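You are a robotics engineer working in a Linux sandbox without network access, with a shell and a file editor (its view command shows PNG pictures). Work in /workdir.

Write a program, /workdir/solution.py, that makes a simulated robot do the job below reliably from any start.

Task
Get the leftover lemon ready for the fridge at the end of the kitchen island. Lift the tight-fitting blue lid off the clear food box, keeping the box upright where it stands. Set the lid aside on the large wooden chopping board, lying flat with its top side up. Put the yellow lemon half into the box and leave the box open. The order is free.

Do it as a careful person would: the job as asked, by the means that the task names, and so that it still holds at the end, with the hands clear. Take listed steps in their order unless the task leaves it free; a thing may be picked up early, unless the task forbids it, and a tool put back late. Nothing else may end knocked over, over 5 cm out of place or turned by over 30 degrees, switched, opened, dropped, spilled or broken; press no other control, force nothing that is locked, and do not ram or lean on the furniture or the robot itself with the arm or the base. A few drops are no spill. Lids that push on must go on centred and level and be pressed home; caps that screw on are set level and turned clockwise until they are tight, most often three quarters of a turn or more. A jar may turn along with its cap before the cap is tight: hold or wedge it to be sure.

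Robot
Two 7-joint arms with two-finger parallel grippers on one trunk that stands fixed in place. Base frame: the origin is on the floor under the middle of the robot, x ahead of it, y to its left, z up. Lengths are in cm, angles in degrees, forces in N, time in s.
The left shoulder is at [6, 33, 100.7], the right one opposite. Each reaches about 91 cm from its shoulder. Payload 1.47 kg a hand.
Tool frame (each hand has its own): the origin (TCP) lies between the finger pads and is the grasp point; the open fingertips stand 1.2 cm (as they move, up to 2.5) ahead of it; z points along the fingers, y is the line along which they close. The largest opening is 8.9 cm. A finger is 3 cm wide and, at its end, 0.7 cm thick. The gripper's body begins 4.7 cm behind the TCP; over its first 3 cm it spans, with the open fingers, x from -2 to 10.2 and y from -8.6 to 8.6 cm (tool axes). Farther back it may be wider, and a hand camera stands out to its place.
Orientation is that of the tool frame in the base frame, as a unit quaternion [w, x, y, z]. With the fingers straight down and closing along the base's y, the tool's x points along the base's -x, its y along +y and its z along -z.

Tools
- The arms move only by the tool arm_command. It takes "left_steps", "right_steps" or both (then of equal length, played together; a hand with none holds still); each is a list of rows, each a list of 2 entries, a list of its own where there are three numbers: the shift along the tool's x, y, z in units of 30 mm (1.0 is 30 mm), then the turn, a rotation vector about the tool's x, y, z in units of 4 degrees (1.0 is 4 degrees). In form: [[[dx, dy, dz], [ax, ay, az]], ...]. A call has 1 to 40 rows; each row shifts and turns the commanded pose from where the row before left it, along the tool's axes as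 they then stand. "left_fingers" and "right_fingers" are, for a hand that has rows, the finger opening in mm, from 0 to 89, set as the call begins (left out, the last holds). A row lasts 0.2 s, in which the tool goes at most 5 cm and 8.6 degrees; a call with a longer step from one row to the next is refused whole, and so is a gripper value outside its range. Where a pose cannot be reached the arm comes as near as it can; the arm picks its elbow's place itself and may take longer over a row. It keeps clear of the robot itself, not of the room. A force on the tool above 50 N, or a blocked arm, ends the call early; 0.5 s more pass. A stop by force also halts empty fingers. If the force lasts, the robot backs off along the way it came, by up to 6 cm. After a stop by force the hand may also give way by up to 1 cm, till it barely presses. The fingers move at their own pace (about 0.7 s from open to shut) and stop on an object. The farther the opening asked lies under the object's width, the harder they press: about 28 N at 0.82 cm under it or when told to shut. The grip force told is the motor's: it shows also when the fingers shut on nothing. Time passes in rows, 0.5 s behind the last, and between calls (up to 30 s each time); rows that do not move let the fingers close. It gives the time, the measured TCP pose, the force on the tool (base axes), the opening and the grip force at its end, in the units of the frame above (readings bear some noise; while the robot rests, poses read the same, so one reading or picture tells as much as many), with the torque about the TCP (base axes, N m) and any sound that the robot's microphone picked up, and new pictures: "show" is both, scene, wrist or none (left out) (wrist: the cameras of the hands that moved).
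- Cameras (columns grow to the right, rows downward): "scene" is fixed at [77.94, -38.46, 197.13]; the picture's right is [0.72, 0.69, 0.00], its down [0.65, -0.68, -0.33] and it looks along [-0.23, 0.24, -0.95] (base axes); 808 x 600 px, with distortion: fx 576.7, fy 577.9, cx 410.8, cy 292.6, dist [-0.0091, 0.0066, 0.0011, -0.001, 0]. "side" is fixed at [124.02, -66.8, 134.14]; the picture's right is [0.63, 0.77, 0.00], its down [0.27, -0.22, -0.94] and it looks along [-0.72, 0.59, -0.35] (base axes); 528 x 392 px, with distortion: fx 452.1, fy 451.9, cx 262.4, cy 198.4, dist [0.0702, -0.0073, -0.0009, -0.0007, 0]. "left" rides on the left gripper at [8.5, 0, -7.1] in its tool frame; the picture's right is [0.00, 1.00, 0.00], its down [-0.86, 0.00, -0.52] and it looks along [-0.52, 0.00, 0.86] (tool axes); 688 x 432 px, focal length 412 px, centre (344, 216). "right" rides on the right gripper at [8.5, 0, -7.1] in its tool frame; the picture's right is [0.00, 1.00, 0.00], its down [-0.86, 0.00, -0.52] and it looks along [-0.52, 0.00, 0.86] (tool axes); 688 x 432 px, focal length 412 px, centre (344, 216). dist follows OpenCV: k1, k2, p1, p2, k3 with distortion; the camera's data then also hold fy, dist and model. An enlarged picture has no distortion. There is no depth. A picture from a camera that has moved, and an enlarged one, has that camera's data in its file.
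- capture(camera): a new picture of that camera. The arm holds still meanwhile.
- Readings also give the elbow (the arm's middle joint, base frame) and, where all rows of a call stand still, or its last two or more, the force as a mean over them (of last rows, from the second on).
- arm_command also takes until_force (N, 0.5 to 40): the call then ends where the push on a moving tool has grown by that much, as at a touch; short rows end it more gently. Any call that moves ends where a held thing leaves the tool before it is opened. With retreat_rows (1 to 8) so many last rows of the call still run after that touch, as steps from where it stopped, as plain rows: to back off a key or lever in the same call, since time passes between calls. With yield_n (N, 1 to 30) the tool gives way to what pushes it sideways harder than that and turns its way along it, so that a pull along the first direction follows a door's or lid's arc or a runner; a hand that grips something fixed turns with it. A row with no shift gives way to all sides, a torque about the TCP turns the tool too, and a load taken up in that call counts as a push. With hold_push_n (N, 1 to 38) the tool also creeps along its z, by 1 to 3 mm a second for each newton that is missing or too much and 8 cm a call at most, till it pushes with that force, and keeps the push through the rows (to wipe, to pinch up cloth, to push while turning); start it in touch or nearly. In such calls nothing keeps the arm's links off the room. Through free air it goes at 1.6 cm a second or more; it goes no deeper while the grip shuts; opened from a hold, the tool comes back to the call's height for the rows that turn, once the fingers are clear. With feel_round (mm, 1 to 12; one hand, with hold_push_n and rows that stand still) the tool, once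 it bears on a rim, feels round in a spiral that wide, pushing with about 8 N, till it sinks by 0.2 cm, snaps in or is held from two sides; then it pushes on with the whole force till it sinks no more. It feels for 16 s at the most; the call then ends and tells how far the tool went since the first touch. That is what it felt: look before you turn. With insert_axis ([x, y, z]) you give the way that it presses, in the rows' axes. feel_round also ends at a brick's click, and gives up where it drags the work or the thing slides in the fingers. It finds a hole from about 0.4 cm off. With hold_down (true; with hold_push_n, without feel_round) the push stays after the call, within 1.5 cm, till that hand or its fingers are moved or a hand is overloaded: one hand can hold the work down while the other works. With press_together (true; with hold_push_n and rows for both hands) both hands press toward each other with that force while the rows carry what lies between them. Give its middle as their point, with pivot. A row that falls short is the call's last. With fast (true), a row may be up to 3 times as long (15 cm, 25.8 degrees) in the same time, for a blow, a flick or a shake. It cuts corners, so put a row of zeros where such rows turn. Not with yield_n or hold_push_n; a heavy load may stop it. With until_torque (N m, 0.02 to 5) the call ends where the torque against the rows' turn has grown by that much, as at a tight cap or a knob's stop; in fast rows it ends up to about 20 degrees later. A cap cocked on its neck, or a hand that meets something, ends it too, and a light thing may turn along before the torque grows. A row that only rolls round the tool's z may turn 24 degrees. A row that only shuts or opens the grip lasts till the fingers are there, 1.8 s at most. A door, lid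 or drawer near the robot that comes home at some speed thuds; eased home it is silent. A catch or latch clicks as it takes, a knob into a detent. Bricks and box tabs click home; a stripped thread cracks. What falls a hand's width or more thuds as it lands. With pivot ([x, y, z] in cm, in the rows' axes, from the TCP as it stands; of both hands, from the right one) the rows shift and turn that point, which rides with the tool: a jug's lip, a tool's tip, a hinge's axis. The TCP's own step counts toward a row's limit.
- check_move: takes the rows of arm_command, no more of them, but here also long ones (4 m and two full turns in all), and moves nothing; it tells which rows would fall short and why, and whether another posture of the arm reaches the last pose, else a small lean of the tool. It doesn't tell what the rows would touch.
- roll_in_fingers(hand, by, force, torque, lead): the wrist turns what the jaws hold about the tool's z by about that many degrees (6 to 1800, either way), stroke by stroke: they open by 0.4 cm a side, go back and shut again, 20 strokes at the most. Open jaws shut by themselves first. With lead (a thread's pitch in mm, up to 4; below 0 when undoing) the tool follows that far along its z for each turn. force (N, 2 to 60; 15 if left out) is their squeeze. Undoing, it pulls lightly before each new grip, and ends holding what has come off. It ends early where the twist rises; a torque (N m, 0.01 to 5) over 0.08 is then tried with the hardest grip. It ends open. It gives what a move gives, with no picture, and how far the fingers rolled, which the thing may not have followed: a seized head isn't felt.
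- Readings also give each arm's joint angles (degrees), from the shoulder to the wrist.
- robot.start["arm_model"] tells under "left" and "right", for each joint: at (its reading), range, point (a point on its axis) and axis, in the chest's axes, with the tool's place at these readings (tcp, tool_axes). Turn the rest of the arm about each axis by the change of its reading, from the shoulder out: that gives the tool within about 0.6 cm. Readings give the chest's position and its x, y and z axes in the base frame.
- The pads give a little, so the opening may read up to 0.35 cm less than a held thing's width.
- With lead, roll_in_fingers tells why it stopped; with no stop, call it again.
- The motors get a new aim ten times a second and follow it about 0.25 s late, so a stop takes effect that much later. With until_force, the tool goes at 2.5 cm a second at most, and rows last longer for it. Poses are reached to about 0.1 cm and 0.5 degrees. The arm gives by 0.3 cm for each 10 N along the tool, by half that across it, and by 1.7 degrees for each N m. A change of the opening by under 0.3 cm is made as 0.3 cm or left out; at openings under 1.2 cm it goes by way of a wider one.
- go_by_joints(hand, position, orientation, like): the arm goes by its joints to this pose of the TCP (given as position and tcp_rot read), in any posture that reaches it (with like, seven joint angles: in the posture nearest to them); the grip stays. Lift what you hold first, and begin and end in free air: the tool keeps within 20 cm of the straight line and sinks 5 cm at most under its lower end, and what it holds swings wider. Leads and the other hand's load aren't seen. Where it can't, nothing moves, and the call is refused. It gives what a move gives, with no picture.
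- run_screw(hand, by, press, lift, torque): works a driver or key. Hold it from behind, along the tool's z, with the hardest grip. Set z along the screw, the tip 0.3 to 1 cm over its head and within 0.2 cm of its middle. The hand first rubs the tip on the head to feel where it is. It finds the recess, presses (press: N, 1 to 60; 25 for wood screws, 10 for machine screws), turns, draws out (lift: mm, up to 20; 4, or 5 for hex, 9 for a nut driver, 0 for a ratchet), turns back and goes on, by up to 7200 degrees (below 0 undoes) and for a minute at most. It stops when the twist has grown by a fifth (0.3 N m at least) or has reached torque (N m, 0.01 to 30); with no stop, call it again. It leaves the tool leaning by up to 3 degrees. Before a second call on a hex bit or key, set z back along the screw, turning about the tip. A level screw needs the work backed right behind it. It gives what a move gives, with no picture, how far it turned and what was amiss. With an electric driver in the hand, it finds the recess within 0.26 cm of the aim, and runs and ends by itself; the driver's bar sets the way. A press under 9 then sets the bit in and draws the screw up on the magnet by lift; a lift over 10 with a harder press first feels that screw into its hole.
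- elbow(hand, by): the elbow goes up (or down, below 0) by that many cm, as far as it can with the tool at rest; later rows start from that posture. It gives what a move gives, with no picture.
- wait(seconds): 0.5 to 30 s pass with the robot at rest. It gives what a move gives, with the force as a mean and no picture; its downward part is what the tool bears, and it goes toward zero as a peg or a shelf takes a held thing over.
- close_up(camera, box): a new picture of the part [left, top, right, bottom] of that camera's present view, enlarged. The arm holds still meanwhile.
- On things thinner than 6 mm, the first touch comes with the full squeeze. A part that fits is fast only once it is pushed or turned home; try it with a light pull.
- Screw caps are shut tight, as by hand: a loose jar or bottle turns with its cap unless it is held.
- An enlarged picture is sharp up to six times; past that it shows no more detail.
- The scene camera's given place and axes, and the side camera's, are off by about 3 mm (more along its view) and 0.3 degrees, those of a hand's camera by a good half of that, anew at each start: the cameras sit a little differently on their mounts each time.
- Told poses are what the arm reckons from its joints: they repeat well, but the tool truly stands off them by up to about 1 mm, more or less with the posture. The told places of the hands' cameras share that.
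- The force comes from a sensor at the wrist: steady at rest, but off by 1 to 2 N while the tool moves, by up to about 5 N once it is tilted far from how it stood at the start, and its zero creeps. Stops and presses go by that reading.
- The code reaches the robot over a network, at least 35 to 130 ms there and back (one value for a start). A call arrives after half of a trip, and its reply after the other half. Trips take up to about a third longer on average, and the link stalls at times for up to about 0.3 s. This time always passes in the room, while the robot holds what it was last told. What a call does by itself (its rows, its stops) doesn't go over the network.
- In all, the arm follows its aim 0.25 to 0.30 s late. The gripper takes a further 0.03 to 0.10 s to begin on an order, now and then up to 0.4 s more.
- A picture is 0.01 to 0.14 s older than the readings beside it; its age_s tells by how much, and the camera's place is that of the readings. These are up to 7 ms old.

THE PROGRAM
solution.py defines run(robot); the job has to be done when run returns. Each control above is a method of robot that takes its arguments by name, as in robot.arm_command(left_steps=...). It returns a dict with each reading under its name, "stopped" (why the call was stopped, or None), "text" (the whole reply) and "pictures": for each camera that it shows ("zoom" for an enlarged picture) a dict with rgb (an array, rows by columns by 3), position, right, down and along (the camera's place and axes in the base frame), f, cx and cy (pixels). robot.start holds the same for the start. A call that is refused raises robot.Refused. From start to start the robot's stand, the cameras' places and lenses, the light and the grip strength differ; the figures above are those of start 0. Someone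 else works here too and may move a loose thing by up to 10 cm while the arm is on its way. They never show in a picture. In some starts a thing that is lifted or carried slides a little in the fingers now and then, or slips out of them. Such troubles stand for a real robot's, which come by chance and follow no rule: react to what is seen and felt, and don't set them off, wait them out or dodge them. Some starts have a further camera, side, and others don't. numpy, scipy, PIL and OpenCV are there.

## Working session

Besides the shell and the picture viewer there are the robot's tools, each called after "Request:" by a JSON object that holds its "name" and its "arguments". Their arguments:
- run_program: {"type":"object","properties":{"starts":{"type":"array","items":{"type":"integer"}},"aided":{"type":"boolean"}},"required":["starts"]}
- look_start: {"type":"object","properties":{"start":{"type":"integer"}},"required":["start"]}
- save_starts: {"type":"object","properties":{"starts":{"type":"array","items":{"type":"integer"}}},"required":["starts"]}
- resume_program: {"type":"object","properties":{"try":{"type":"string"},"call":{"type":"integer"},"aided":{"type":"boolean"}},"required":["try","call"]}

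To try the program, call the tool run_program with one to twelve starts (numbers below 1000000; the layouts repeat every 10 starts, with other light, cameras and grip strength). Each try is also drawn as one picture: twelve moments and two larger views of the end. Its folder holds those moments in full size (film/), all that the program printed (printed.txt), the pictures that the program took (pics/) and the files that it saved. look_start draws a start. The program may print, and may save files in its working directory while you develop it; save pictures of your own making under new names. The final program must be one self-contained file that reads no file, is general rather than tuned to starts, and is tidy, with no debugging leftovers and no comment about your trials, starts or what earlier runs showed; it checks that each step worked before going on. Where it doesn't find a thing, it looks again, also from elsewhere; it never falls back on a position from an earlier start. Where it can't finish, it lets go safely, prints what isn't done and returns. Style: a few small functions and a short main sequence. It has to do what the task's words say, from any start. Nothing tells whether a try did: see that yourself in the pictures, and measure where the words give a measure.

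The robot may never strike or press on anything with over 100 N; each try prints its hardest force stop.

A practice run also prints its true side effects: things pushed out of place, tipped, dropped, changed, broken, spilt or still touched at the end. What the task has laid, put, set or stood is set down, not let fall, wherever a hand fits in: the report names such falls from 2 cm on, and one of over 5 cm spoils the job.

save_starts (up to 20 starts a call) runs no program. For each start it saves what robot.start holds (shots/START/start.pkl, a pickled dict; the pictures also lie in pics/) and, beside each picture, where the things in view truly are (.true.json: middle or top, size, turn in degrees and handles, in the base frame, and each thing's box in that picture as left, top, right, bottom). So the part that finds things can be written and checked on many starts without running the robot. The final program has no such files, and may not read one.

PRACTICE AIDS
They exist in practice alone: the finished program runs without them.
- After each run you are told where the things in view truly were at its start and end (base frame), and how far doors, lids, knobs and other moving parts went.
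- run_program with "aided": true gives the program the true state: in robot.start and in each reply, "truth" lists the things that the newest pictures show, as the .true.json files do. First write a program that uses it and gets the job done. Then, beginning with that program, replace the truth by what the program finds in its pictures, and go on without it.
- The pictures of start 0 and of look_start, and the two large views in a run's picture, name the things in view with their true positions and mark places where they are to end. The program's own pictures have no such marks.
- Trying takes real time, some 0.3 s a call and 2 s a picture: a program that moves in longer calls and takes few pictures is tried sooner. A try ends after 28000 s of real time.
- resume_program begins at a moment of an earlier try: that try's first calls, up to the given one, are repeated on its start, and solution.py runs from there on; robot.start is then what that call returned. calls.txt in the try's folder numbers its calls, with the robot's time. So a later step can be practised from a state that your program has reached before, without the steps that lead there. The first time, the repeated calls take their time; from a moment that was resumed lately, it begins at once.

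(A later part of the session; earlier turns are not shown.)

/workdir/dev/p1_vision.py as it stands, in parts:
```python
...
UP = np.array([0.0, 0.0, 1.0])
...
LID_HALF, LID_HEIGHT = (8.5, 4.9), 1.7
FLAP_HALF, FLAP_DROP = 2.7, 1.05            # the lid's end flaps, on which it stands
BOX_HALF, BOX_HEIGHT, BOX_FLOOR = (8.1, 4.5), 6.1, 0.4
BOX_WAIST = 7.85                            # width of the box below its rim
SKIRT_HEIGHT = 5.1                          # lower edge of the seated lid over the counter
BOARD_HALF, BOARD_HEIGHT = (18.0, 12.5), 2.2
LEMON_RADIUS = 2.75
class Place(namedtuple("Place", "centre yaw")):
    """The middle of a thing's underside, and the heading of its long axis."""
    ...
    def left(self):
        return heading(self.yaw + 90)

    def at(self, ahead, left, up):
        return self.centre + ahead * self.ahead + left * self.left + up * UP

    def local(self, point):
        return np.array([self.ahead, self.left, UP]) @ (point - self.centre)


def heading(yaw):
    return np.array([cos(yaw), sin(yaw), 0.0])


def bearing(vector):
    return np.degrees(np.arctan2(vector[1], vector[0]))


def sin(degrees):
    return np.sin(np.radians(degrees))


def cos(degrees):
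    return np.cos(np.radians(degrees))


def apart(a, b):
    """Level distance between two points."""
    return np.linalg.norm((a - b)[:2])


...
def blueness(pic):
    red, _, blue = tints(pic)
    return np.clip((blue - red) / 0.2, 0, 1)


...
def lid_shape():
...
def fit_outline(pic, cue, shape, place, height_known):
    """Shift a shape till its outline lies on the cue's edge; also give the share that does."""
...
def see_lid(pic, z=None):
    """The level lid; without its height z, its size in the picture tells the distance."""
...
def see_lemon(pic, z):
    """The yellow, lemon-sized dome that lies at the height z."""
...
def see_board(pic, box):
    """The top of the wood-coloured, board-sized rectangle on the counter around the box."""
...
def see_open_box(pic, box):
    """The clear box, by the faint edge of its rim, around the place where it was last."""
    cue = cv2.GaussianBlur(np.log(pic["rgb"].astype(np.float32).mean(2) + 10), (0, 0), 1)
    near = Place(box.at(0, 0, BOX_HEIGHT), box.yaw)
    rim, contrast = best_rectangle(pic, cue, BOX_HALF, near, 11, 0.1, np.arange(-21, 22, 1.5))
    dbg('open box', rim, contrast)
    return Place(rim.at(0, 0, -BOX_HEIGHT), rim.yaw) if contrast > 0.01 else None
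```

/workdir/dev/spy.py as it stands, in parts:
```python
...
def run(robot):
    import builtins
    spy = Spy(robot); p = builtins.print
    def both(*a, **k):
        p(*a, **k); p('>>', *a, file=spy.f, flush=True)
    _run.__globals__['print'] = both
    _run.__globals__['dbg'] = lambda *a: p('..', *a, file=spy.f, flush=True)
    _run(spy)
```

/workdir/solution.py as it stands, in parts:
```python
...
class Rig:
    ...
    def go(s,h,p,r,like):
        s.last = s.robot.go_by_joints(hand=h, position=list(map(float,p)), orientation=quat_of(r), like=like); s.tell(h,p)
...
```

View /tmp/a.png

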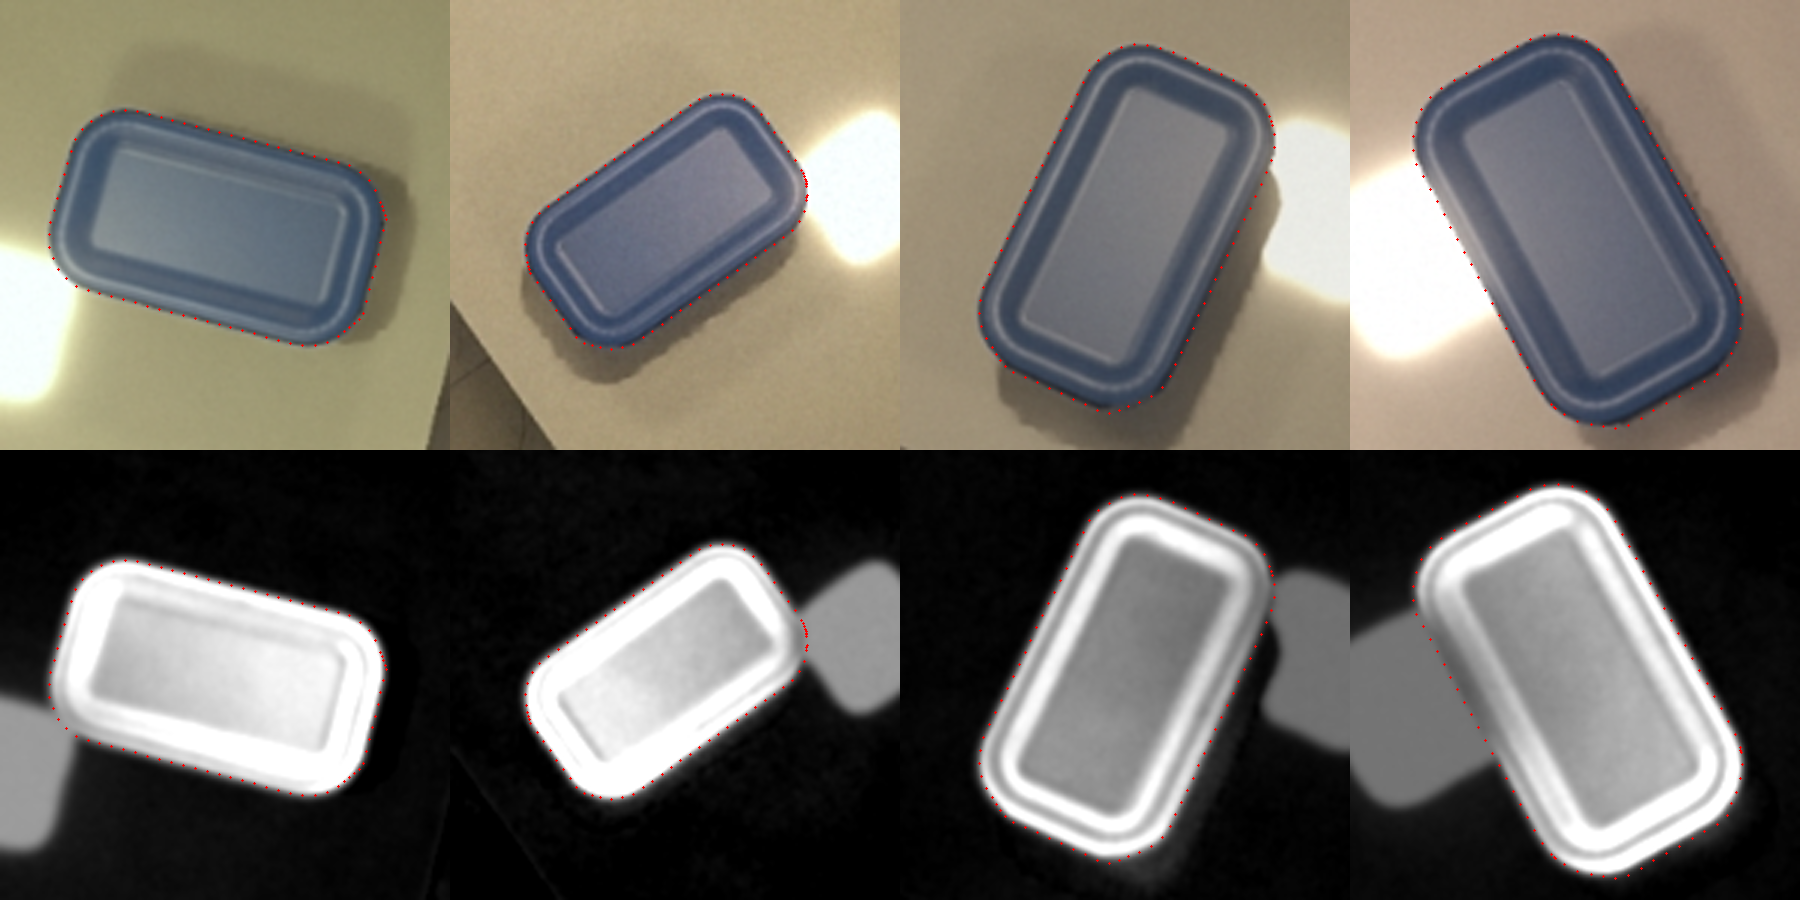

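```bash
cd /workdir; python3 - <<'EOF'
s=open('dev/p1_vision.py').read()
s=s.replace("""    return np.clip((blue - red) / 0.2, 0, 1)
""","""    glare = np.clip((pic["rgb"][..., 0] - 190.0) / 30, 0, 1)
    return np.clip((blue - red) / 0.2, 0, 1) * (1 - glare)
""")
open('dev/p1_vision.py','w').write(s)
EOF
cat > dev/p2_arm.py <<'EOF'


# ------------------------------------------------------------------------------ moving

WIDE_OPEN = 8.9
HAND_CAMERA = np.array([8.5, 0.0, -7.1])            # tool axes, as are the next three
CAMERA_VIEW = np.array([-0.52, 0.0, 0.86])
OPEN_TIP_CORNER = np.array([-1.5, 0.0, 1.2])
LOWER_TIP = np.array([0.0, -0.9, 2.5])              # of a hand on edge that pinches the lid


class Unfinished(Exception):
    """A step of the job could not be done."""


def attitude(yaw, dip, on_edge=False):
    """Fingers along a heading and dipped; they close sideways, or up and down if on edge."""
    z = heading(yaw) * cos(dip) - UP * sin(dip)
    x = heading(yaw - 90) if on_edge else heading(yaw) * sin(dip) + UP * cos(dip)
    return Rotation.from_matrix(np.column_stack([x, np.cross(z, x), z]))


def bring(tool_point, point, turn):
    """The pose that has a point of the tool at a point of the room."""
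    return point - turn.apply(tool_point), turn


def viewpoint(point, yaw, distance, dip=40):
    return bring(HAND_CAMERA + distance * CAMERA_VIEW, point, attitude(yaw, dip))


class Arm:
    """One arm, with its latest readings and the pose that it was last told."""

    def __init__(self, robot, side):
        self.robot, self.side, self.reply = robot, side, robot.start
        self.aim = self.pose

    def read(self, name):
        return np.array(self.reply[f"{self.side}_{name}"], float)

    @property
    def pose(self):
        return self.read("position"), Rotation.from_quat(np.roll(self.read("tcp_rot"), -1))

    def where(self, tool_point):
        position, turn = self.pose
        return position + turn.apply(tool_point)

    def rows(self, poses, step, swivel):
        rows = []
        for (start, turn), (end, end_turn) in zip((self.aim, *poses), poses):
            twist = (turn.inv() * end_turn).as_rotvec(degrees=True)
            count = int(max(np.linalg.norm(end - start) / step, np.linalg.norm(twist) / swivel)) + 1
            for i in range(count):
                axes = turn * Rotation.from_rotvec(twist * i / count, degrees=True)
                shift = axes.inv().apply(end - start)
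                rows.append([(shift / count / 3).tolist(), (twist / count / 4).tolist()])
        return rows

    def move(self, *poses, step=3.0, swivel=7.0, opening=None, **options):
        """Go through the poses in straight lines; False if the arm stopped or fell short."""
        if opening is not None:
            options[f"{self.side}_fingers"] = round(10 * float(opening), 1)
        rows = self.rows(poses, step, swivel)
        for first in range(0, len(rows), 40):
            options[f"{self.side}_steps"] = rows[first:first + 40]
            self.reply = self.robot.arm_command(**options)
            if self.reply["stopped"]:
                break
        arrived = not self.reply["stopped"] and np.linalg.norm(self.pose[0] - poses[-1][0]) < 3
        self.aim = poses[-1] if arrived else self.pose
        return arrived

    def shift(self, by, **options):
        return self.move((self.aim[0] + by, self.aim[1]), **options)

    def rise_to(self, z, **options):
        return self.shift(max(z - self.aim[0][2], 0) * UP, **options)

    def touch(self, by, force=2.0):
        """Creep along a way; True if the hand met something."""
        return not self.shift(by, step=0.12, until_force=force)

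    def grip(self, opening):
        self.move(self.aim, self.aim, self.aim, opening=opening)

    def swing(self, pose, like):
        """Change to the posture nearest to some joint angles, if need be by a higher way."""
        for lift in (0, 6, 12):
            try:
                self.reply = self.robot.go_by_joints(
                    hand=self.side, position=(pose[0] + lift * UP).tolist(),
                    orientation=np.roll(pose[1].as_quat(), 1).tolist(), like=like)
            except self.robot.Refused:
                continue
            self.aim = pose[0] + lift * UP, pose[1]
            return
        raise Unfinished(f"the {self.side} arm finds no way to the work")

    def look(self):
        return picture(self.robot, self.side)


def picture(robot, camera):
    return robot.capture(camera=camera)["pictures"][camera]
EOF
cat > dev/p3_job.py <<'EOF'


# ----------------------------------------------------------------------------- the job

HOLD_POSTURE = [40, 0, 5, 130, -90, 50, 110]        # elbow and wrist up, clear of the counter
PINCH_POSTURE = [14, 20, 0, 110, 80, 70, -35]
HOLD_DIP, PINCH_DIP = 22, 10
PINCH_SPOT = -2.3                                   # along the lid, close to the holding hand


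class Job:
    """The two arms and what is known about the things."""

    def __init__(self, robot):
        self.robot = robot
        self.left, self.right = Arm(robot, "left"), Arm(robot, "right")
        self.box = self.board = self.lemon = None

    @property
    def counter(self):
        return self.box.centre[2]


def views(job, arm, spots):
    """Pictures to search: the scene, then the hand's view of each spot, then the scene again."""
    yield picture(job.robot, "scene")
    for spot in spots:
        arm.move(viewpoint(spot, 0, 36))
        yield arm.look()
    yield picture(job.robot, "scene")


def find(name, see, pictures):
    for pic in pictures:
        place = see(pic)
        if place:
            return place
    raise Unfinished(f"the {name} is nowhere to be seen")


def box_under(lid):
    return lid and Place(lid.at(0, 0, -SKIRT_HEIGHT), lid.yaw)


def find_closed_box(job):
    hand = job.left.pose[0]
    level = job.counter if job.box else hand[2] - 28
    spots = [np.array([60, y, level]) for y in (25, 5)]
    job.box = box_under(find("closed box", see_lid, views(job, job.left, spots)))


def survey(job):
    """Find the box and the board, and bring both hands near the box."""
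    find_closed_box(job)
    spots = [job.box.at(0, side, 12) for side in (-25, -45)]
    job.board = find("board", lambda pic: see_board(pic, job.box), views(job, job.right, spots))
    job.right.swing(beside_box(job.box, 12, 18), PINCH_POSTURE)
    job.left.swing(viewpoint(job.box.at(0, 0, BOX_HEIGHT), job.box.yaw, 27), HOLD_POSTURE)


def aim_at_box(job, skirt_z=None):
    """Look at the closed box from above till it is seen twice in the same place."""
    for _ in range(6):
        job.left.move(viewpoint(job.box.at(0, 0, BOX_HEIGHT), job.box.yaw, 27), opening=WIDE_OPEN)
        before, seen = job.box, box_under(see_lid(job.left.look(), skirt_z))
        dbg('box', seen)
        if not seen:
            find_closed_box(job)
            continue
        job.box = seen
        if apart(seen.centre, before.centre) < 1.5:
            return
    raise Unfinished("the box can't be made out from close by")


def feel_counter(job):
    """Take the counter's height from a touch in front of the box."""
    aim_at_box(job)
    arm, box = job.left, job.box
    arm.move(bring(OPEN_TIP_CORNER, box.at(-11.5, 0, 8), attitude(box.yaw, 40)))
    if arm.shift(-7 * UP, until_force=4) and arm.touch(-2 * UP):
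        job.box = Place(np.r_[box.centre[:2], arm.where(OPEN_TIP_CORNER)[2]], box.yaw)
    dbg('counter', job.counter)
    arm.rise_to(job.counter + 11)


def hold_box(job):
    """Grip the box below its lid with the left hand and press it onto the counter."""
    arm = job.left
    for _ in range(4):
        aim_at_box(job, job.counter + SKIRT_HEIGHT)
        box, turn = job.box, attitude(job.box.yaw, HOLD_DIP)
        arm.move((box.at(-12.5, 0, 10), turn), (box.at(-12, 0, 3.2), turn), step=2)
        lid = Place(box.at(0, 0, SKIRT_HEIGHT), box.yaw)
        pic = arm.look()
        seen, share = fit_outline(pic, blueness(pic), lid_shape(), lid, True)
        dbg('close', seen, share)
        unmoved = share > 0.25 and apart(seen.centre, lid.centre) < 0.7
        if unmoved and arm.move((box.at(-10.5, 0, 2.5), turn), (box.at(-5.7, 0, 2.5), turn),
                                until_force=5):
            arm.grip(0)
            if abs(arm.read("finger_gap") - BOX_WAIST) < 0.35:
                job.box = Place(box.at(0, box.local(arm.pose[0])[1], 0), box.yaw)
                arm.shift(-0.55 * UP, step=0.2)
                return
        release_box(job)
    raise Unfinished("the box can't be gripped")


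def release_box(job):
    arm = job.left
    arm.move(arm.pose, step=0.3)
    arm.grip(WIDE_OPEN)
    arm.shift(-7 * job.box.ahead + 0.2 * UP, step=1.5)
    arm.rise_to(job.counter + 15)


def beside_box(box, distance, height):
    """The right hand on edge, its lower fingertip that far from the lid's right side."""
    tip = box.at(PINCH_SPOT, -LID_HALF[1] - distance, height)
    return bring(LOWER_TIP, tip, attitude(box.yaw + 90, PINCH_DIP, on_edge=True))


def has_lid(arm):
    return 1.3 < arm.read("finger_gap") < 2.3


def pinch_lid(job, depth):
    """Feel for the box's wall, then pinch the lid's edge, reaching that deep under its skirt."""
    arm, box = job.right, job.box
    arm.move(beside_box(box, 4, 6), beside_box(box, 1.5, SKIRT_HEIGHT - 0.5), step=2, opening=2.7)
    if not (arm.shift(2 * box.left, until_force=3) and arm.touch(1.2 * box.left)):
        return False
    dbg('wall', box.local(arm.where(LOWER_TIP)), arm.where(LOWER_TIP))
    arm.shift((depth + BOX_WAIST / 2 - LID_HALF[1] - 0.1) * box.left, step=0.15)
    arm.grip(0)
    dbg('pinch', arm.where(LOWER_TIP))
    return has_lid(arm)


def pop_lid(job, idle):
    """Pull the lid up and press the box down, a little more each time, till the seal gives."""
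    for _ in range(16):
        job.right.shift(0.13 * UP)
        pull = idle - job.right.read("force")[2]
        lifted = job.box.local(job.right.where(LOWER_TIP))[2] - SKIRT_HEIGHT
        if "pop" in job.right.reply["text"] or (lifted > 0.35 and pull < 3):
            return True
        if pull > 38 or not has_lid(job.right):
            break
        if pull > 5:
            job.left.shift(-0.15 * UP)
            if "pop" in job.left.reply["text"]:
                return True
    return False


def unhook_lid(job, idle):
    """Tip the lid's far side over the rim, draw the finger from under the rim, and lift."""
    arm, box = job.right, job.box
    tip = np.r_[arm.where(LOWER_TIP)[:2], job.counter + SKIRT_HEIGHT]
    turn = attitude(box.yaw + 90, 4, on_edge=True)
    for back, up in ((0, 0.5), (0.35, 0.8), (0.5, 1.3), (0.7, 2.9)):
        arm.move(bring(LOWER_TIP, tip - back * box.left + up * UP, turn), step=0.25, swivel=1.5)
        if not has_lid(arm) or (back and idle - arm.read("force")[2] > 8):
            return False
    return True


def take_lid_off(job):
    arm, depth = job.right, 0.38
    for _ in range(5):
        idle = arm.read("force")[2]
        if pinch_lid(job, depth):
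            seated = arm.aim
            if pop_lid(job, idle) and unhook_lid(job, idle):
                return
            depth += -0.12 if has_lid(arm) else 0.12
            if has_lid(arm):
                arm.move(seated, step=0.2, swivel=1.5)
        arm.grip(2.7)
        arm.shift(-4 * job.box.left, step=1)
    raise Unfinished("the lid doesn't come off")


def lay_lid_down(job):
    """Carry the lid low to the board, tip it till its flaps stand there, and let go."""
    arm = job.right
    board = Place(np.r_[job.board.centre[:2], job.counter + BOARD_HEIGHT], job.box.yaw)

    def over_board(height, dip):
        tip = board.at(PINCH_SPOT, 0.8 - LID_HALF[1], height)
        return bring(LOWER_TIP, tip, attitude(board.yaw + 90, dip, on_edge=True))

    arm.move(beside_box(job.box, 8, 9), over_board(6, PINCH_DIP + 2), step=1.5, swivel=2)
    if has_lid(arm):
        arm.move(over_board(3.7, PINCH_DIP + 15), step=0.6, swivel=3)
    if not has_lid(arm):
        picture(job.robot, 'side')
        raise Unfinished("the lid slipped")
    arm.touch(-1.3 * UP, force=1.2)
    arm.grip(2.4)
    arm.shift(-2.5 * board.left + 0.3 * UP, step=0.4)
    arm.shift(-3 * board.left + 10 * UP)


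def check_lid(job):
    arm, top = job.right, job.counter + BOARD_HEIGHT
    arm.move(viewpoint(np.r_[job.board.centre[:2], top], job.box.yaw + 45, 40))
    pic = arm.look()
    dbg('lid', see_lid(pic), see_lid(pic, top + FLAP_DROP), see_board(pic, job.box))
    arm.move(viewpoint(job.box.at(0, 0, 3), job.box.yaw + 70, 40, dip=18))


def lemon_attitude(job):
    """Heading and dip for the left hand: leaning out for reach, and square to a nearby box."""
    along, across, _ = job.box.local(job.lemon.centre)
    if abs(along) < BOX_HALF[0] + 8 and abs(across) < BOX_HALF[1] + 8:
        at_an_end = abs(along) - BOX_HALF[0] > max(abs(across) - BOX_HALF[1], 0)
        return job.box.yaw + (0 if at_an_end else 90), 90
    reach = job.lemon.centre - np.array([6.0, 33.0, 0.0])
    return bearing(reach), 90 - np.clip(2 * (np.linalg.norm(reach[:2]) - 64), 0, 42)


def around_lemon(job, height):
    yaw, dip = lemon_attitude(job)
    tips = np.array([-1.2 * cos(dip), 0.0, 2.3])
    return bring(tips, job.lemon.at(0, 0, height), attitude(yaw, dip))


def find_lemon(job):
    spots = [job.box.at(*spot, 0) for spot in ((12, 28), (0, 12), (25, 12), (0, 45), (25, 45))]
    spots = [job.lemon.centre] + spots if job.lemon else spots
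    job.lemon = find("lemon", lambda pic: see_lemon(pic, job.counter), views(job, job.left, spots))
    dbg('found lemon', job.lemon)


def lemon_stays(job, tolerance):
    """Look at the lemon from the hand; True if it still lies where it was thought to."""
    seen = see_lemon(job.left.look(), job.counter)
    dbg('lemon', seen)
    stays = seen and apart(seen.centre, job.lemon.centre) < tolerance
    job.lemon = seen or job.lemon
    if not seen:
        job.left.rise_to(job.counter + 12)
        find_lemon(job)
    return stays


def squeeze_gently(arm):
    """Close in small steps on something soft till the grip is light but sure."""
    for opening in np.arange(5.9, 2.2, -0.31):
        arm.grip(opening)
        force = arm.read("grip_force")
        if 1.5 < force < 4:
            arm.grip(opening + 0.31)
            arm.grip(opening - 0.055 * (5.5 - force))
        if arm.read("grip_force") > 3:
            return True
    return False


def grip_lemon(job):
    """Lower the open fingers around the lemon down to the counter, and close them on it."""
    arm = job.left
    for _ in range(8):
        arm.rise_to(job.counter + 10, opening=7.2)
        arm.move(around_lemon(job, 10), around_lemon(job, 7.5))
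        if not lemon_stays(job, 1.0):
            continue
        arm.move(around_lemon(job, 4))
        if arm.move(around_lemon(job, 0.8), until_force=3) and lemon_stays(job, 0.6):
            arm.move(around_lemon(job, 0.8), step=0.2)
            arm.touch(-1.6 * UP)
            arm.shift(0.45 * UP, step=0.2)
            return squeeze_gently(arm)
    return False


def has_lemon(arm):
    return arm.read("grip_force") > 1.2


def lower_into_box(job):
    """Carry the gripped lemon over the rim and down; True once it stands on the box's floor."""
    arm = job.left
    (grip_point, grip_turn), grip_view = arm.pose, arm.look()
    dip = max(lemon_attitude(job)[1], 78)
    sag = LEMON_RADIUS * sin(dip - lemon_attitude(job)[1])

    def over_box(rgb):
        lemon = see_lemon({**grip_view, "rgb": rgb}, job.counter) or job.lemon
        held = grip_turn.inv().apply(lemon.centre - grip_point)
        dbg('held', held, lemon is job.lemon)
        return bring(held, job.box.at(0, 0, BOX_HEIGHT + 1 + sag), attitude(job.box.yaw + 90, dip))

    hover = over_box(grip_view["rgb"])
    if not (arm.rise_to(hover[0][2] + 0.3, step=1.2) and has_lemon(arm)
            and arm.move(hover, step=1.8, swivel=6)):
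        return False
    for _ in range(3):
        follow_box(job)
        if not (arm.move(over_box(arm.look()["rgb"]), step=1) and has_lemon(arm)):
            return False
        top = arm.aim[0][2]
        depth = BOX_HEIGHT + 1 - BOX_FLOOR
        if arm.shift((0.9 - depth) * UP, step=0.35, until_force=2):
            arm.touch(-1.8 * UP, force=1.5)
        dbg('short', depth - top + arm.pose[0][2])
        if top - arm.pose[0][2] > depth - 1.2:
            return True
        arm.rise_to(top + 0.5, step=1)
    return False


def follow_box(job):
    """Check with the right hand's camera that the open box still stands where it was left."""
    see_open_box(job.right.look(), job.box)


def lemon_in_box(job):
    job.left.rise_to(job.counter + 11, step=1.5)
    job.left.move((job.box.at(0, 0, 18), attitude(job.box.yaw + 90, 90)))
    lemon = see_lemon(job.left.look(), job.counter + BOX_FLOOR)
    dbg('in box', lemon)
    return lemon and np.all(np.abs(job.box.local(lemon.centre)[:2]) < np.array(BOX_HALF) - 2)


def box_lemon(job):
    for _ in range(5):
        find_lemon(job)
        carried = grip_lemon(job)
        if carried:
            lower_into_box(job)
        job.left.grip(job.left.read("finger_gap") + 1.1)
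        if carried and lemon_in_box(job):
            return
    raise Unfinished("the lemon won't go into the box")


def run(robot):
    job = Job(robot)
    try:
        survey(job)
        feel_counter(job)
        hold_box(job)
        take_lid_off(job)
        lay_lid_down(job)
        release_box(job)
        check_lid(job)
        box_lemon(job)
        print("Done.")
    except (Unfinished, robot.Refused) as trouble:
        print("Not done:", trouble)
EOF
cat > dev/mk.sh <<'EOF'
#!/bin/bash
cd /workdir
if [ "$1" = final ]; then cat dev/p1_vision.py dev/p2_arm.py dev/p3_job.py | grep -v '^ *dbg(' > solution.py
else cat dev/p1_vision.py dev/p2_arm.py dev/p3_job.py $1 dev/spy.py > solution.py; fi
python3 -m py_compile solution.py
EOF
chmod +x dev/mk.sh; sed -i 's/^    import builtins/    import builtins; np.set_printoptions(precision=2, suppress=True, legacy="1.25")/' dev/spy.py; dev/mk.sh
python3 -c "
import solution as S
print(S.attitude(90,10,True).apply([0,-1,0]))"
```

```text
[-2.52997279e-17  1.73648178e-01  9.84807753e-01]
```

```bash
cd /workdir; cat dev/p1_vision.py; cat dev/mk.sh
```

```text
"""Take the lid off the food box, lay it on the board and put the lemon half into the box.

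Lengths are in cm, angles in degrees and forces in N.
"""
from collections import namedtuple

import cv2
import numpy as np
from scipy.ndimage import map_coordinates
from scipy.optimize import least_squares
from scipy.spatial.transform import Rotation

UP = np.array([0.0, 0.0, 1.0])

# Sizes of the things; pairs are half the length and half the width.
LID_HALF, LID_HEIGHT = (8.5, 4.9), 1.7
FLAP_HALF, FLAP_DROP = 2.7, 1.05            # the lid's end flaps, on which it stands
BOX_HALF, BOX_HEIGHT, BOX_FLOOR = (8.1, 4.5), 6.1, 0.4
BOX_WAIST = 7.85                            # width of the box below its rim
SKIRT_HEIGHT = 5.1                          # lower edge of the seated lid over the counter
BOARD_HALF, BOARD_HEIGHT = (18.0, 12.5), 2.2
LEMON_RADIUS = 2.75


class Place(namedtuple("Place", "centre yaw")):
    """The middle of a thing's underside, and the heading of its long axis."""

    @property
    def ahead(self):
        return heading(self.yaw)

    @property
    def left(self):
        return heading(self.yaw + 90)

    def at(self, ahead, left, up):
        return self.centre + ahead * self.ahead + left * self.left + up * UP

    def local(self, point):
        return np.array([self.ahead, self.left, UP]) @ (point - self.centre)


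def heading(yaw):
    return np.array([cos(yaw), sin(yaw), 0.0])


def bearing(vector):
    return np.degrees(np.arctan2(vector[1], vector[0]))


def sin(degrees):
    return np.sin(np.radians(degrees))


def cos(degrees):
    return np.cos(np.radians(degrees))


def apart(a, b):
    """Level distance between two points."""
    return np.linalg.norm((a - b)[:2])


# ------------------------------------------------------------------------------ seeing

def lens(pic):
    matrix = np.array([[pic["f"], 0, pic["cx"] - 0.5],
                       [0, pic.get("fy", pic["f"]), pic["cy"] - 0.5], [0, 0, 1]])
    axes = np.array([pic["right"], pic["down"], pic["along"]], float)
    return matrix, np.array(pic.get("dist", np.zeros(5)), float), axes


def project(pic, points):
    matrix, (k1, k2, p1, p2, k3), axes = lens(pic)
    x, y, depth = np.moveaxis((points - pic["position"]) @ axes.T, -1, 0)
    x, y = np.clip([x, y] / np.maximum(depth, 0.5), -3, 3)
    r = x * x + y * y
    gain = 1 + r * (k1 + r * (k2 + r * k3)) + 2 * (p1 * y + p2 * x)
    return np.stack([x * gain + p2 * r, y * gain + p1 * r], -1) @ matrix[:2, :2] + matrix[:2, 2]


def rays(pic, pixels):
    matrix, dist, axes = lens(pic)
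    flat = cv2.undistortPoints(np.array(pixels, float).reshape(-1, 1, 2), matrix, dist)[:, 0]
    return flat @ axes[:2] + axes[2]


def on_level(pic, pixels, z):
    ray = rays(pic, pixels)
    return pic["position"] + ray * (z - pic["position"][2]) / ray[:, 2:]


def tints(pic):
    """Each pixel's shares of red, green and blue, with the picture's colour cast taken out."""
    rgb = cv2.GaussianBlur(pic["rgb"].astype(np.float32), (0, 0), 0.8)
    sample = rgb[::4, ::4].reshape(-1, 3)
    pale = sample[sample.min(1) >= np.percentile(sample.min(1), 60)]
    rgb = rgb / np.maximum(np.median(pale, 0), 1) + 0.04
    return np.moveaxis(rgb / rgb.sum(2, keepdims=True), -1, 0)


def blueness(pic):
    red, _, blue = tints(pic)
    glare = np.clip((pic["rgb"][..., 0] - 190.0) / 30, 0, 1)
    return np.clip((blue - red) / 0.2, 0, 1) * (1 - glare)


def yellowness(pic):
    red, green, blue = tints(pic)
    return np.clip((green - blue) / 0.22, 0, 1) * np.clip((1.5 - red / green) / 0.15, 0, 1)


def lid_shape():
    turns = np.arange(0.01, 360, 10)
    corners = np.sign([cos(turns), sin(turns)]).T * (np.array(LID_HALF) - 3.0)
    rings = [np.c_[corners + radius * np.c_[cos(turns), sin(turns)], np.full(len(turns), z)]
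             for radius, z in ((3.0, 0), (3.0, LID_HEIGHT - 0.3), (2.7, LID_HEIGHT))]
    flaps = [(a * (LID_HALF[0] + 0.15), b * FLAP_HALF, -FLAP_DROP) for a in (-1, 1) for b in (-1, 1)]
    return np.vstack(rings + [flaps])


def lemon_shape():
    return LEMON_RADIUS * np.array([heading(yaw) * cos(rise) + UP * sin(rise)
                                    for yaw in range(0, 360, 12) for rise in range(0, 90, 12)])


def silhouette(pic, shape, place, count=80):
    """Points of a convex shape that lie on its outline, with their pixels and outward normals."""
    pixels = project(pic, place.at(*shape.T[..., None]))
    hull = cv2.convexHull(pixels.astype(np.float32), returnPoints=False)[:, 0]
    ring = shape[np.r_[hull, hull[0]]]
    run = np.r_[0, np.cumsum(np.linalg.norm(np.diff(ring, axis=0), axis=1))]
    stops = np.linspace(0, run[-1], count, endpoint=False)
    points = np.column_stack([np.interp(stops, run, column) for column in ring.T])
    pixels = project(pic, place.at(*points.T[..., None]))
    normals = (np.roll(pixels, -1, 0) - np.roll(pixels, 1, 0))[:, ::-1] * [1, -1]
    return points, pixels, normals / (np.linalg.norm(normals, axis=1, keepdims=True) + 1e-9)


def fit_outline(pic, cue, shape, place, height_known):
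    """Shift a shape till its outline lies on the cue's edge; also give the share that does."""
    start = np.r_[place.centre, place.yaw]
    anchor = np.array([0, 0, 30 if height_known else 0, 0.003])
    for reach in (1.2, 0.7, 0.5, 0.4):
        scale = pic["f"] / np.linalg.norm(place.centre - pic["position"])
        points, pixels, normals = silhouette(pic, shape, place)
        offsets = np.linspace(-1, 1, 25) * max(reach * scale, 3.5)
        probes = pixels[:, None] + offsets[:, None] * normals[:, None]
        profile = map_coordinates(cue, [probes[..., 1], probes[..., 0]], order=1, cval=np.nan)
        seen = profile[:, :3].mean(1) - profile[:, -3:].mean(1) > 0.35
        if seen.sum() < 12:
            return place, 0.0
        drop = np.maximum(profile[seen, :-2] - profile[seen, 2:], 0) ** 3
        edges = pixels[seen] + normals[seen] * (drop @ offsets[1:-1] / drop.sum(1))[:, None]

        def misses(guess):
            drawn = project(pic, Place(guess[:3], guess[3]).at(*points[seen].T[..., None]))
            return ((drawn - edges) * normals[seen]).sum(1) / scale

        best = least_squares(lambda guess: np.r_[misses(guess), anchor * (guess - start)],
                             np.r_[place.centre, place.yaw], loss="soft_l1", f_scale=0.05).x
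        place = Place(best[:3], best[3])
    return place, np.sum(np.abs(misses(best)) < 0.2) / len(points)


def patches(cue):
    """The outlines of the largest patches that show the cue."""
    mask = cv2.morphologyEx(np.uint8(cue > 0.5), cv2.MORPH_OPEN, np.ones((3, 3), np.uint8))
    outlines = cv2.findContours(mask, cv2.RETR_EXTERNAL, cv2.CHAIN_APPROX_NONE)[0]
    hulls = sorted(map(cv2.convexHull, outlines), key=cv2.contourArea, reverse=True)
    return [hull[:, 0] for hull in hulls[:8] if cv2.contourArea(hull) > 150]


def footprint(pic, patch, z):
    """Place, length and width of the rectangle that a patch covers at a height."""
    flat = on_level(pic, patch, z)[:, :2].astype(np.float32)
    middle, (a, b), angle = cv2.minAreaRect(flat)
    yaw = (angle + (90 if a > b else 0)) % 180 - 90
    return Place(np.r_[middle, z], yaw), max(a, b), min(a, b)


def see_lid(pic, z=None):
    """The level lid; without its height z, its size in the picture tells the distance."""
    cue = blueness(pic)
    for patch in patches(cue):
        depth = pic["f"] * np.sqrt(4 * np.prod(LID_HALF) / cv2.contourArea(patch))
        level = pic["position"][2] + depth * rays(pic, patch).mean(0)[2] if z is None else z + 1
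        place, length, _ = footprint(pic, patch, level)
        if z is None:
            level += (pic["position"][2] - level) * (1 - 2.06 * LID_HALF[0] / length)
            place = footprint(pic, patch, level)[0]
        place = place._replace(centre=place.centre - UP)
        place, share = fit_outline(pic, cue, lid_shape(), place, z is not None)
        if share > 0.6:
            return place
    return None


def see_lemon(pic, z):
    """The yellow, lemon-sized dome that lies at the height z."""
    cue = yellowness(pic)
    found = []
    for patch in patches(cue):
        place, length, width = footprint(pic, patch, z + 1)
        if 2.5 < width and 4 < length < 8:
            place = place._replace(centre=place.centre - UP)
            found.append(fit_outline(pic, cue, lemon_shape(), place, True))
    place, share = max(found, key=lambda fit: fit[1], default=(None, 0))
    return place if share > 0.3 else None


def best_rectangle(pic, cue, half, near, span, cell, turns):
    """The level rectangle around a place whose four sides all lie on edges, and their contrast."""
    a, b, n = (round(size / cell) for size in (*half, span))
    rows, columns = np.mgrid[-a - n:a + n + 1, -b - n:b + n + 1][..., None] * cell
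    best = None, 0.0
    for turn in turns:
        place = Place(near.centre, near.yaw + turn)
        pixels = project(pic, place.at(rows, columns, 0)).astype(np.float32)
        plan = cv2.remap(cue, pixels, None, cv2.INTER_LINEAR, borderValue=np.nan)
        ends = np.abs(cv2.blur(np.nan_to_num(np.gradient(plan, axis=0)), (b | 1, 1)))[:, b:-b]
        sides = np.abs(cv2.blur(np.nan_to_num(np.gradient(plan, axis=1)), (1, a * 4 // 3 | 1)))[a:-a]
        ends, sides = (cv2.dilate(edge, np.ones((2, 2))) for edge in (ends, sides))
        score = (ends[:-2 * a] * ends[2 * a:] * sides[:, :-2 * b] * sides[:, 2 * b:]) ** 0.25
        if score.max() > best[1]:
            shift = (np.array(np.unravel_index(score.argmax(), score.shape)) - n - 0.5) * cell
            best = Place(place.at(*shift, 0), place.yaw), score.max()
    return best


def see_board(pic, box):
    """The top of the wood-coloured, board-sized rectangle on the counter around the box."""
    red, _, blue = tints(pic)
    cue = cv2.GaussianBlur(np.clip((red - blue) / 0.15, -0.3, 1), (0, 0), 2)
    near = Place(box.at(0, 0, BOARD_HEIGHT), box.yaw)
    place, contrast = best_rectangle(pic, cue, BOARD_HALF, near, 55, 0.6, range(-90, 90, 3))
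    dbg('board', place, contrast)
    return place if contrast > 0.1 else None


def see_open_box(pic, box):
    """The clear box, by the faint edge of its rim, around the place where it was last."""
    cue = cv2.GaussianBlur(np.log(pic["rgb"].astype(np.float32).mean(2) + 10), (0, 0), 1)
    near = Place(box.at(0, 0, BOX_HEIGHT), box.yaw)
    rim, contrast = best_rectangle(pic, cue, BOX_HALF, near, 11, 0.1, np.arange(-21, 22, 1.5))
    dbg('open box', rim, contrast)
    return Place(rim.at(0, 0, -BOX_HEIGHT), rim.yaw) if contrast > 0.01 else None
#!/bin/bash
cd /workdir
if [ "$1" = final ]; then cat dev/p1_vision.py dev/p2_arm.py dev/p3_job.py | grep -v '^ *dbg(' > solution.py
else cat dev/p1_vision.py dev/p2_arm.py dev/p3_job.py $1 dev/spy.py > solution.py; fi
python3 -m py_compile solution.py
```

```bash
cd /workdir; cat dev/p2_arm.py; cat dev/spy.py
```

```text
# ------------------------------------------------------------------------------ moving

WIDE_OPEN = 8.9
HAND_CAMERA = np.array([8.5, 0.0, -7.1])            # tool axes, as are the next three
CAMERA_VIEW = np.array([-0.52, 0.0, 0.86])
OPEN_TIP_CORNER = np.array([-1.5, 0.0, 1.2])
LOWER_TIP = np.array([0.0, -0.9, 2.5])              # of a hand on edge that pinches the lid


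class Unfinished(Exception):
    """A step of the job could not be done."""


def attitude(yaw, dip, on_edge=False):
    """Fingers along a heading and dipped; they close sideways, or up and down if on edge."""
    z = heading(yaw) * cos(dip) - UP * sin(dip)
    x = heading(yaw - 90) if on_edge else heading(yaw) * sin(dip) + UP * cos(dip)
    return Rotation.from_matrix(np.column_stack([x, np.cross(z, x), z]))


def bring(tool_point, point, turn):
    """The pose that has a point of the tool at a point of the room."""
    return point - turn.apply(tool_point), turn


def viewpoint(point, yaw, distance, dip=40):
    return bring(HAND_CAMERA + distance * CAMERA_VIEW, point, attitude(yaw, dip))


class Arm:
    """One arm, with its latest readings and the pose that it was last told."""

    def __init__(self, robot, side):
        self.robot, self.side, self.reply = robot, side, robot.start
        self.aim = self.pose

    def read(self, name):
        return np.array(self.reply[f"{self.side}_{name}"], float)

    @property
    def pose(self):
        return self.read("position"), Rotation.from_quat(np.roll(self.read("tcp_rot"), -1))

    def where(self, tool_point):
        position, turn = self.pose
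        return position + turn.apply(tool_point)

    def rows(self, poses, step, swivel):
        rows = []
        for (start, turn), (end, end_turn) in zip((self.aim, *poses), poses):
            twist = (turn.inv() * end_turn).as_rotvec(degrees=True)
            count = int(max(np.linalg.norm(end - start) / step, np.linalg.norm(twist) / swivel)) + 1
            for i in range(count):
                axes = turn * Rotation.from_rotvec(twist * i / count, degrees=True)
                shift = axes.inv().apply(end - start)
                rows.append([(shift / count / 3).tolist(), (twist / count / 4).tolist()])
        return rows

    def move(self, *poses, step=3.0, swivel=7.0, opening=None, **options):
        """Go through the poses in straight lines; False if the arm stopped or fell short."""
        if opening is not None:
            options[f"{self.side}_fingers"] = round(10 * float(opening), 1)
        rows = self.rows(poses, step, swivel)
        for first in range(0, len(rows), 40):
            options[f"{self.side}_steps"] = rows[first:first + 40]
            self.reply = self.robot.arm_command(**options)
            if self.reply["stopped"]:
                break
        arrived = not self.reply["stopped"] and np.linalg.norm(self.pose[0] - poses[-1][0]) < 3
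        self.aim = poses[-1] if arrived else self.pose
        return arrived

    def shift(self, by, **options):
        return self.move((self.aim[0] + by, self.aim[1]), **options)

    def rise_to(self, z, **options):
        return self.shift(max(z - self.aim[0][2], 0) * UP, **options)

    def touch(self, by, force=2.0):
        """Creep along a way; True if the hand met something."""
        return not self.shift(by, step=0.12, until_force=force)

    def grip(self, opening):
        self.move(self.aim, self.aim, self.aim, opening=opening)

    def swing(self, pose, like):
        """Change to the posture nearest to some joint angles, if need be by a higher way."""
        for lift in (0, 6, 12):
            try:
                self.reply = self.robot.go_by_joints(
                    hand=self.side, position=(pose[0] + lift * UP).tolist(),
                    orientation=np.roll(pose[1].as_quat(), 1).tolist(), like=like)
            except self.robot.Refused:
                continue
            self.aim = pose[0] + lift * UP, pose[1]
            return
        raise Unfinished(f"the {self.side} arm finds no way to the work")

    def look(self):
        return picture(self.robot, self.side)


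def picture(robot, camera):
    return robot.capture(camera=camera)["pictures"][camera]

class Spy:
    """Development only: logs every call."""
    def __init__(s, robot):
        s.r = robot; s.start = robot.start; s.Refused = robot.Refused; s.n = 0; s.seen = {}
        s.f = open('log.txt', 'w'); s.note('start', {}, robot.start)
    def note(s, name, kw, L):
        hs = [h for h in ('left', 'right') if h+'_steps' in kw or kw.get('hand') == h]
        t = f"#{s.n} t{L.get('t', -1):.1f} {name.replace('arm_command','cmd')} " + ' '.join(f'{k}={v}' for k, v in kw.items() if not k.endswith('_steps') and k not in ('position','orientation','like','hand','box'))
        if name == 'check_move': t += L['text']; hs = []
        for h in hs: t += f" | {h[0].upper()} {L[h+'_position']} F{L[h+'_force']} g{L[h+'_finger_gap']}/{L[h+'_grip_force']}"
        if name == 'go_by_joints': t += f" J{[round(a) for a in L[hs[0]+'_joint angles']]}"
        if L.get('stopped'): t += ' STOP ' + str(L['stopped'])[:110]
        if L.get('heard'): t += ' HEARD ' + str(L['heard'])
        for a in L.get('truth') or []:
            k = (a['centre'], a.get('yaw'), a.get('tilt'))
            if s.seen.get(a['name']) != k: s.seen[a['name']] = k; t += f"\n        {a['name']} {k}"
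        s.f.write(t+'\n'); s.f.flush()
    def __getattr__(s, name):
        def call(**kw):
            s.n += 1
            try: L = getattr(s.r, name)(**kw)
            except s.Refused as e:
                s.f.write(f'#{s.n} {name} REFUSED {e}\n'); s.f.flush(); raise
            s.note(name, kw, L); return L
        return call
_run = run
def run(robot):
    import builtins; np.set_printoptions(precision=2, suppress=True, legacy="1.25")
    spy = Spy(robot); p = builtins.print
    def both(*a, **k):
        p(*a, **k); p('>>', *a, file=spy.f, flush=True)
    _run.__globals__['print'] = both
    _run.__globals__['dbg'] = lambda *a: p('..', *a, file=spy.f, flush=True)
    _run(spy)
```

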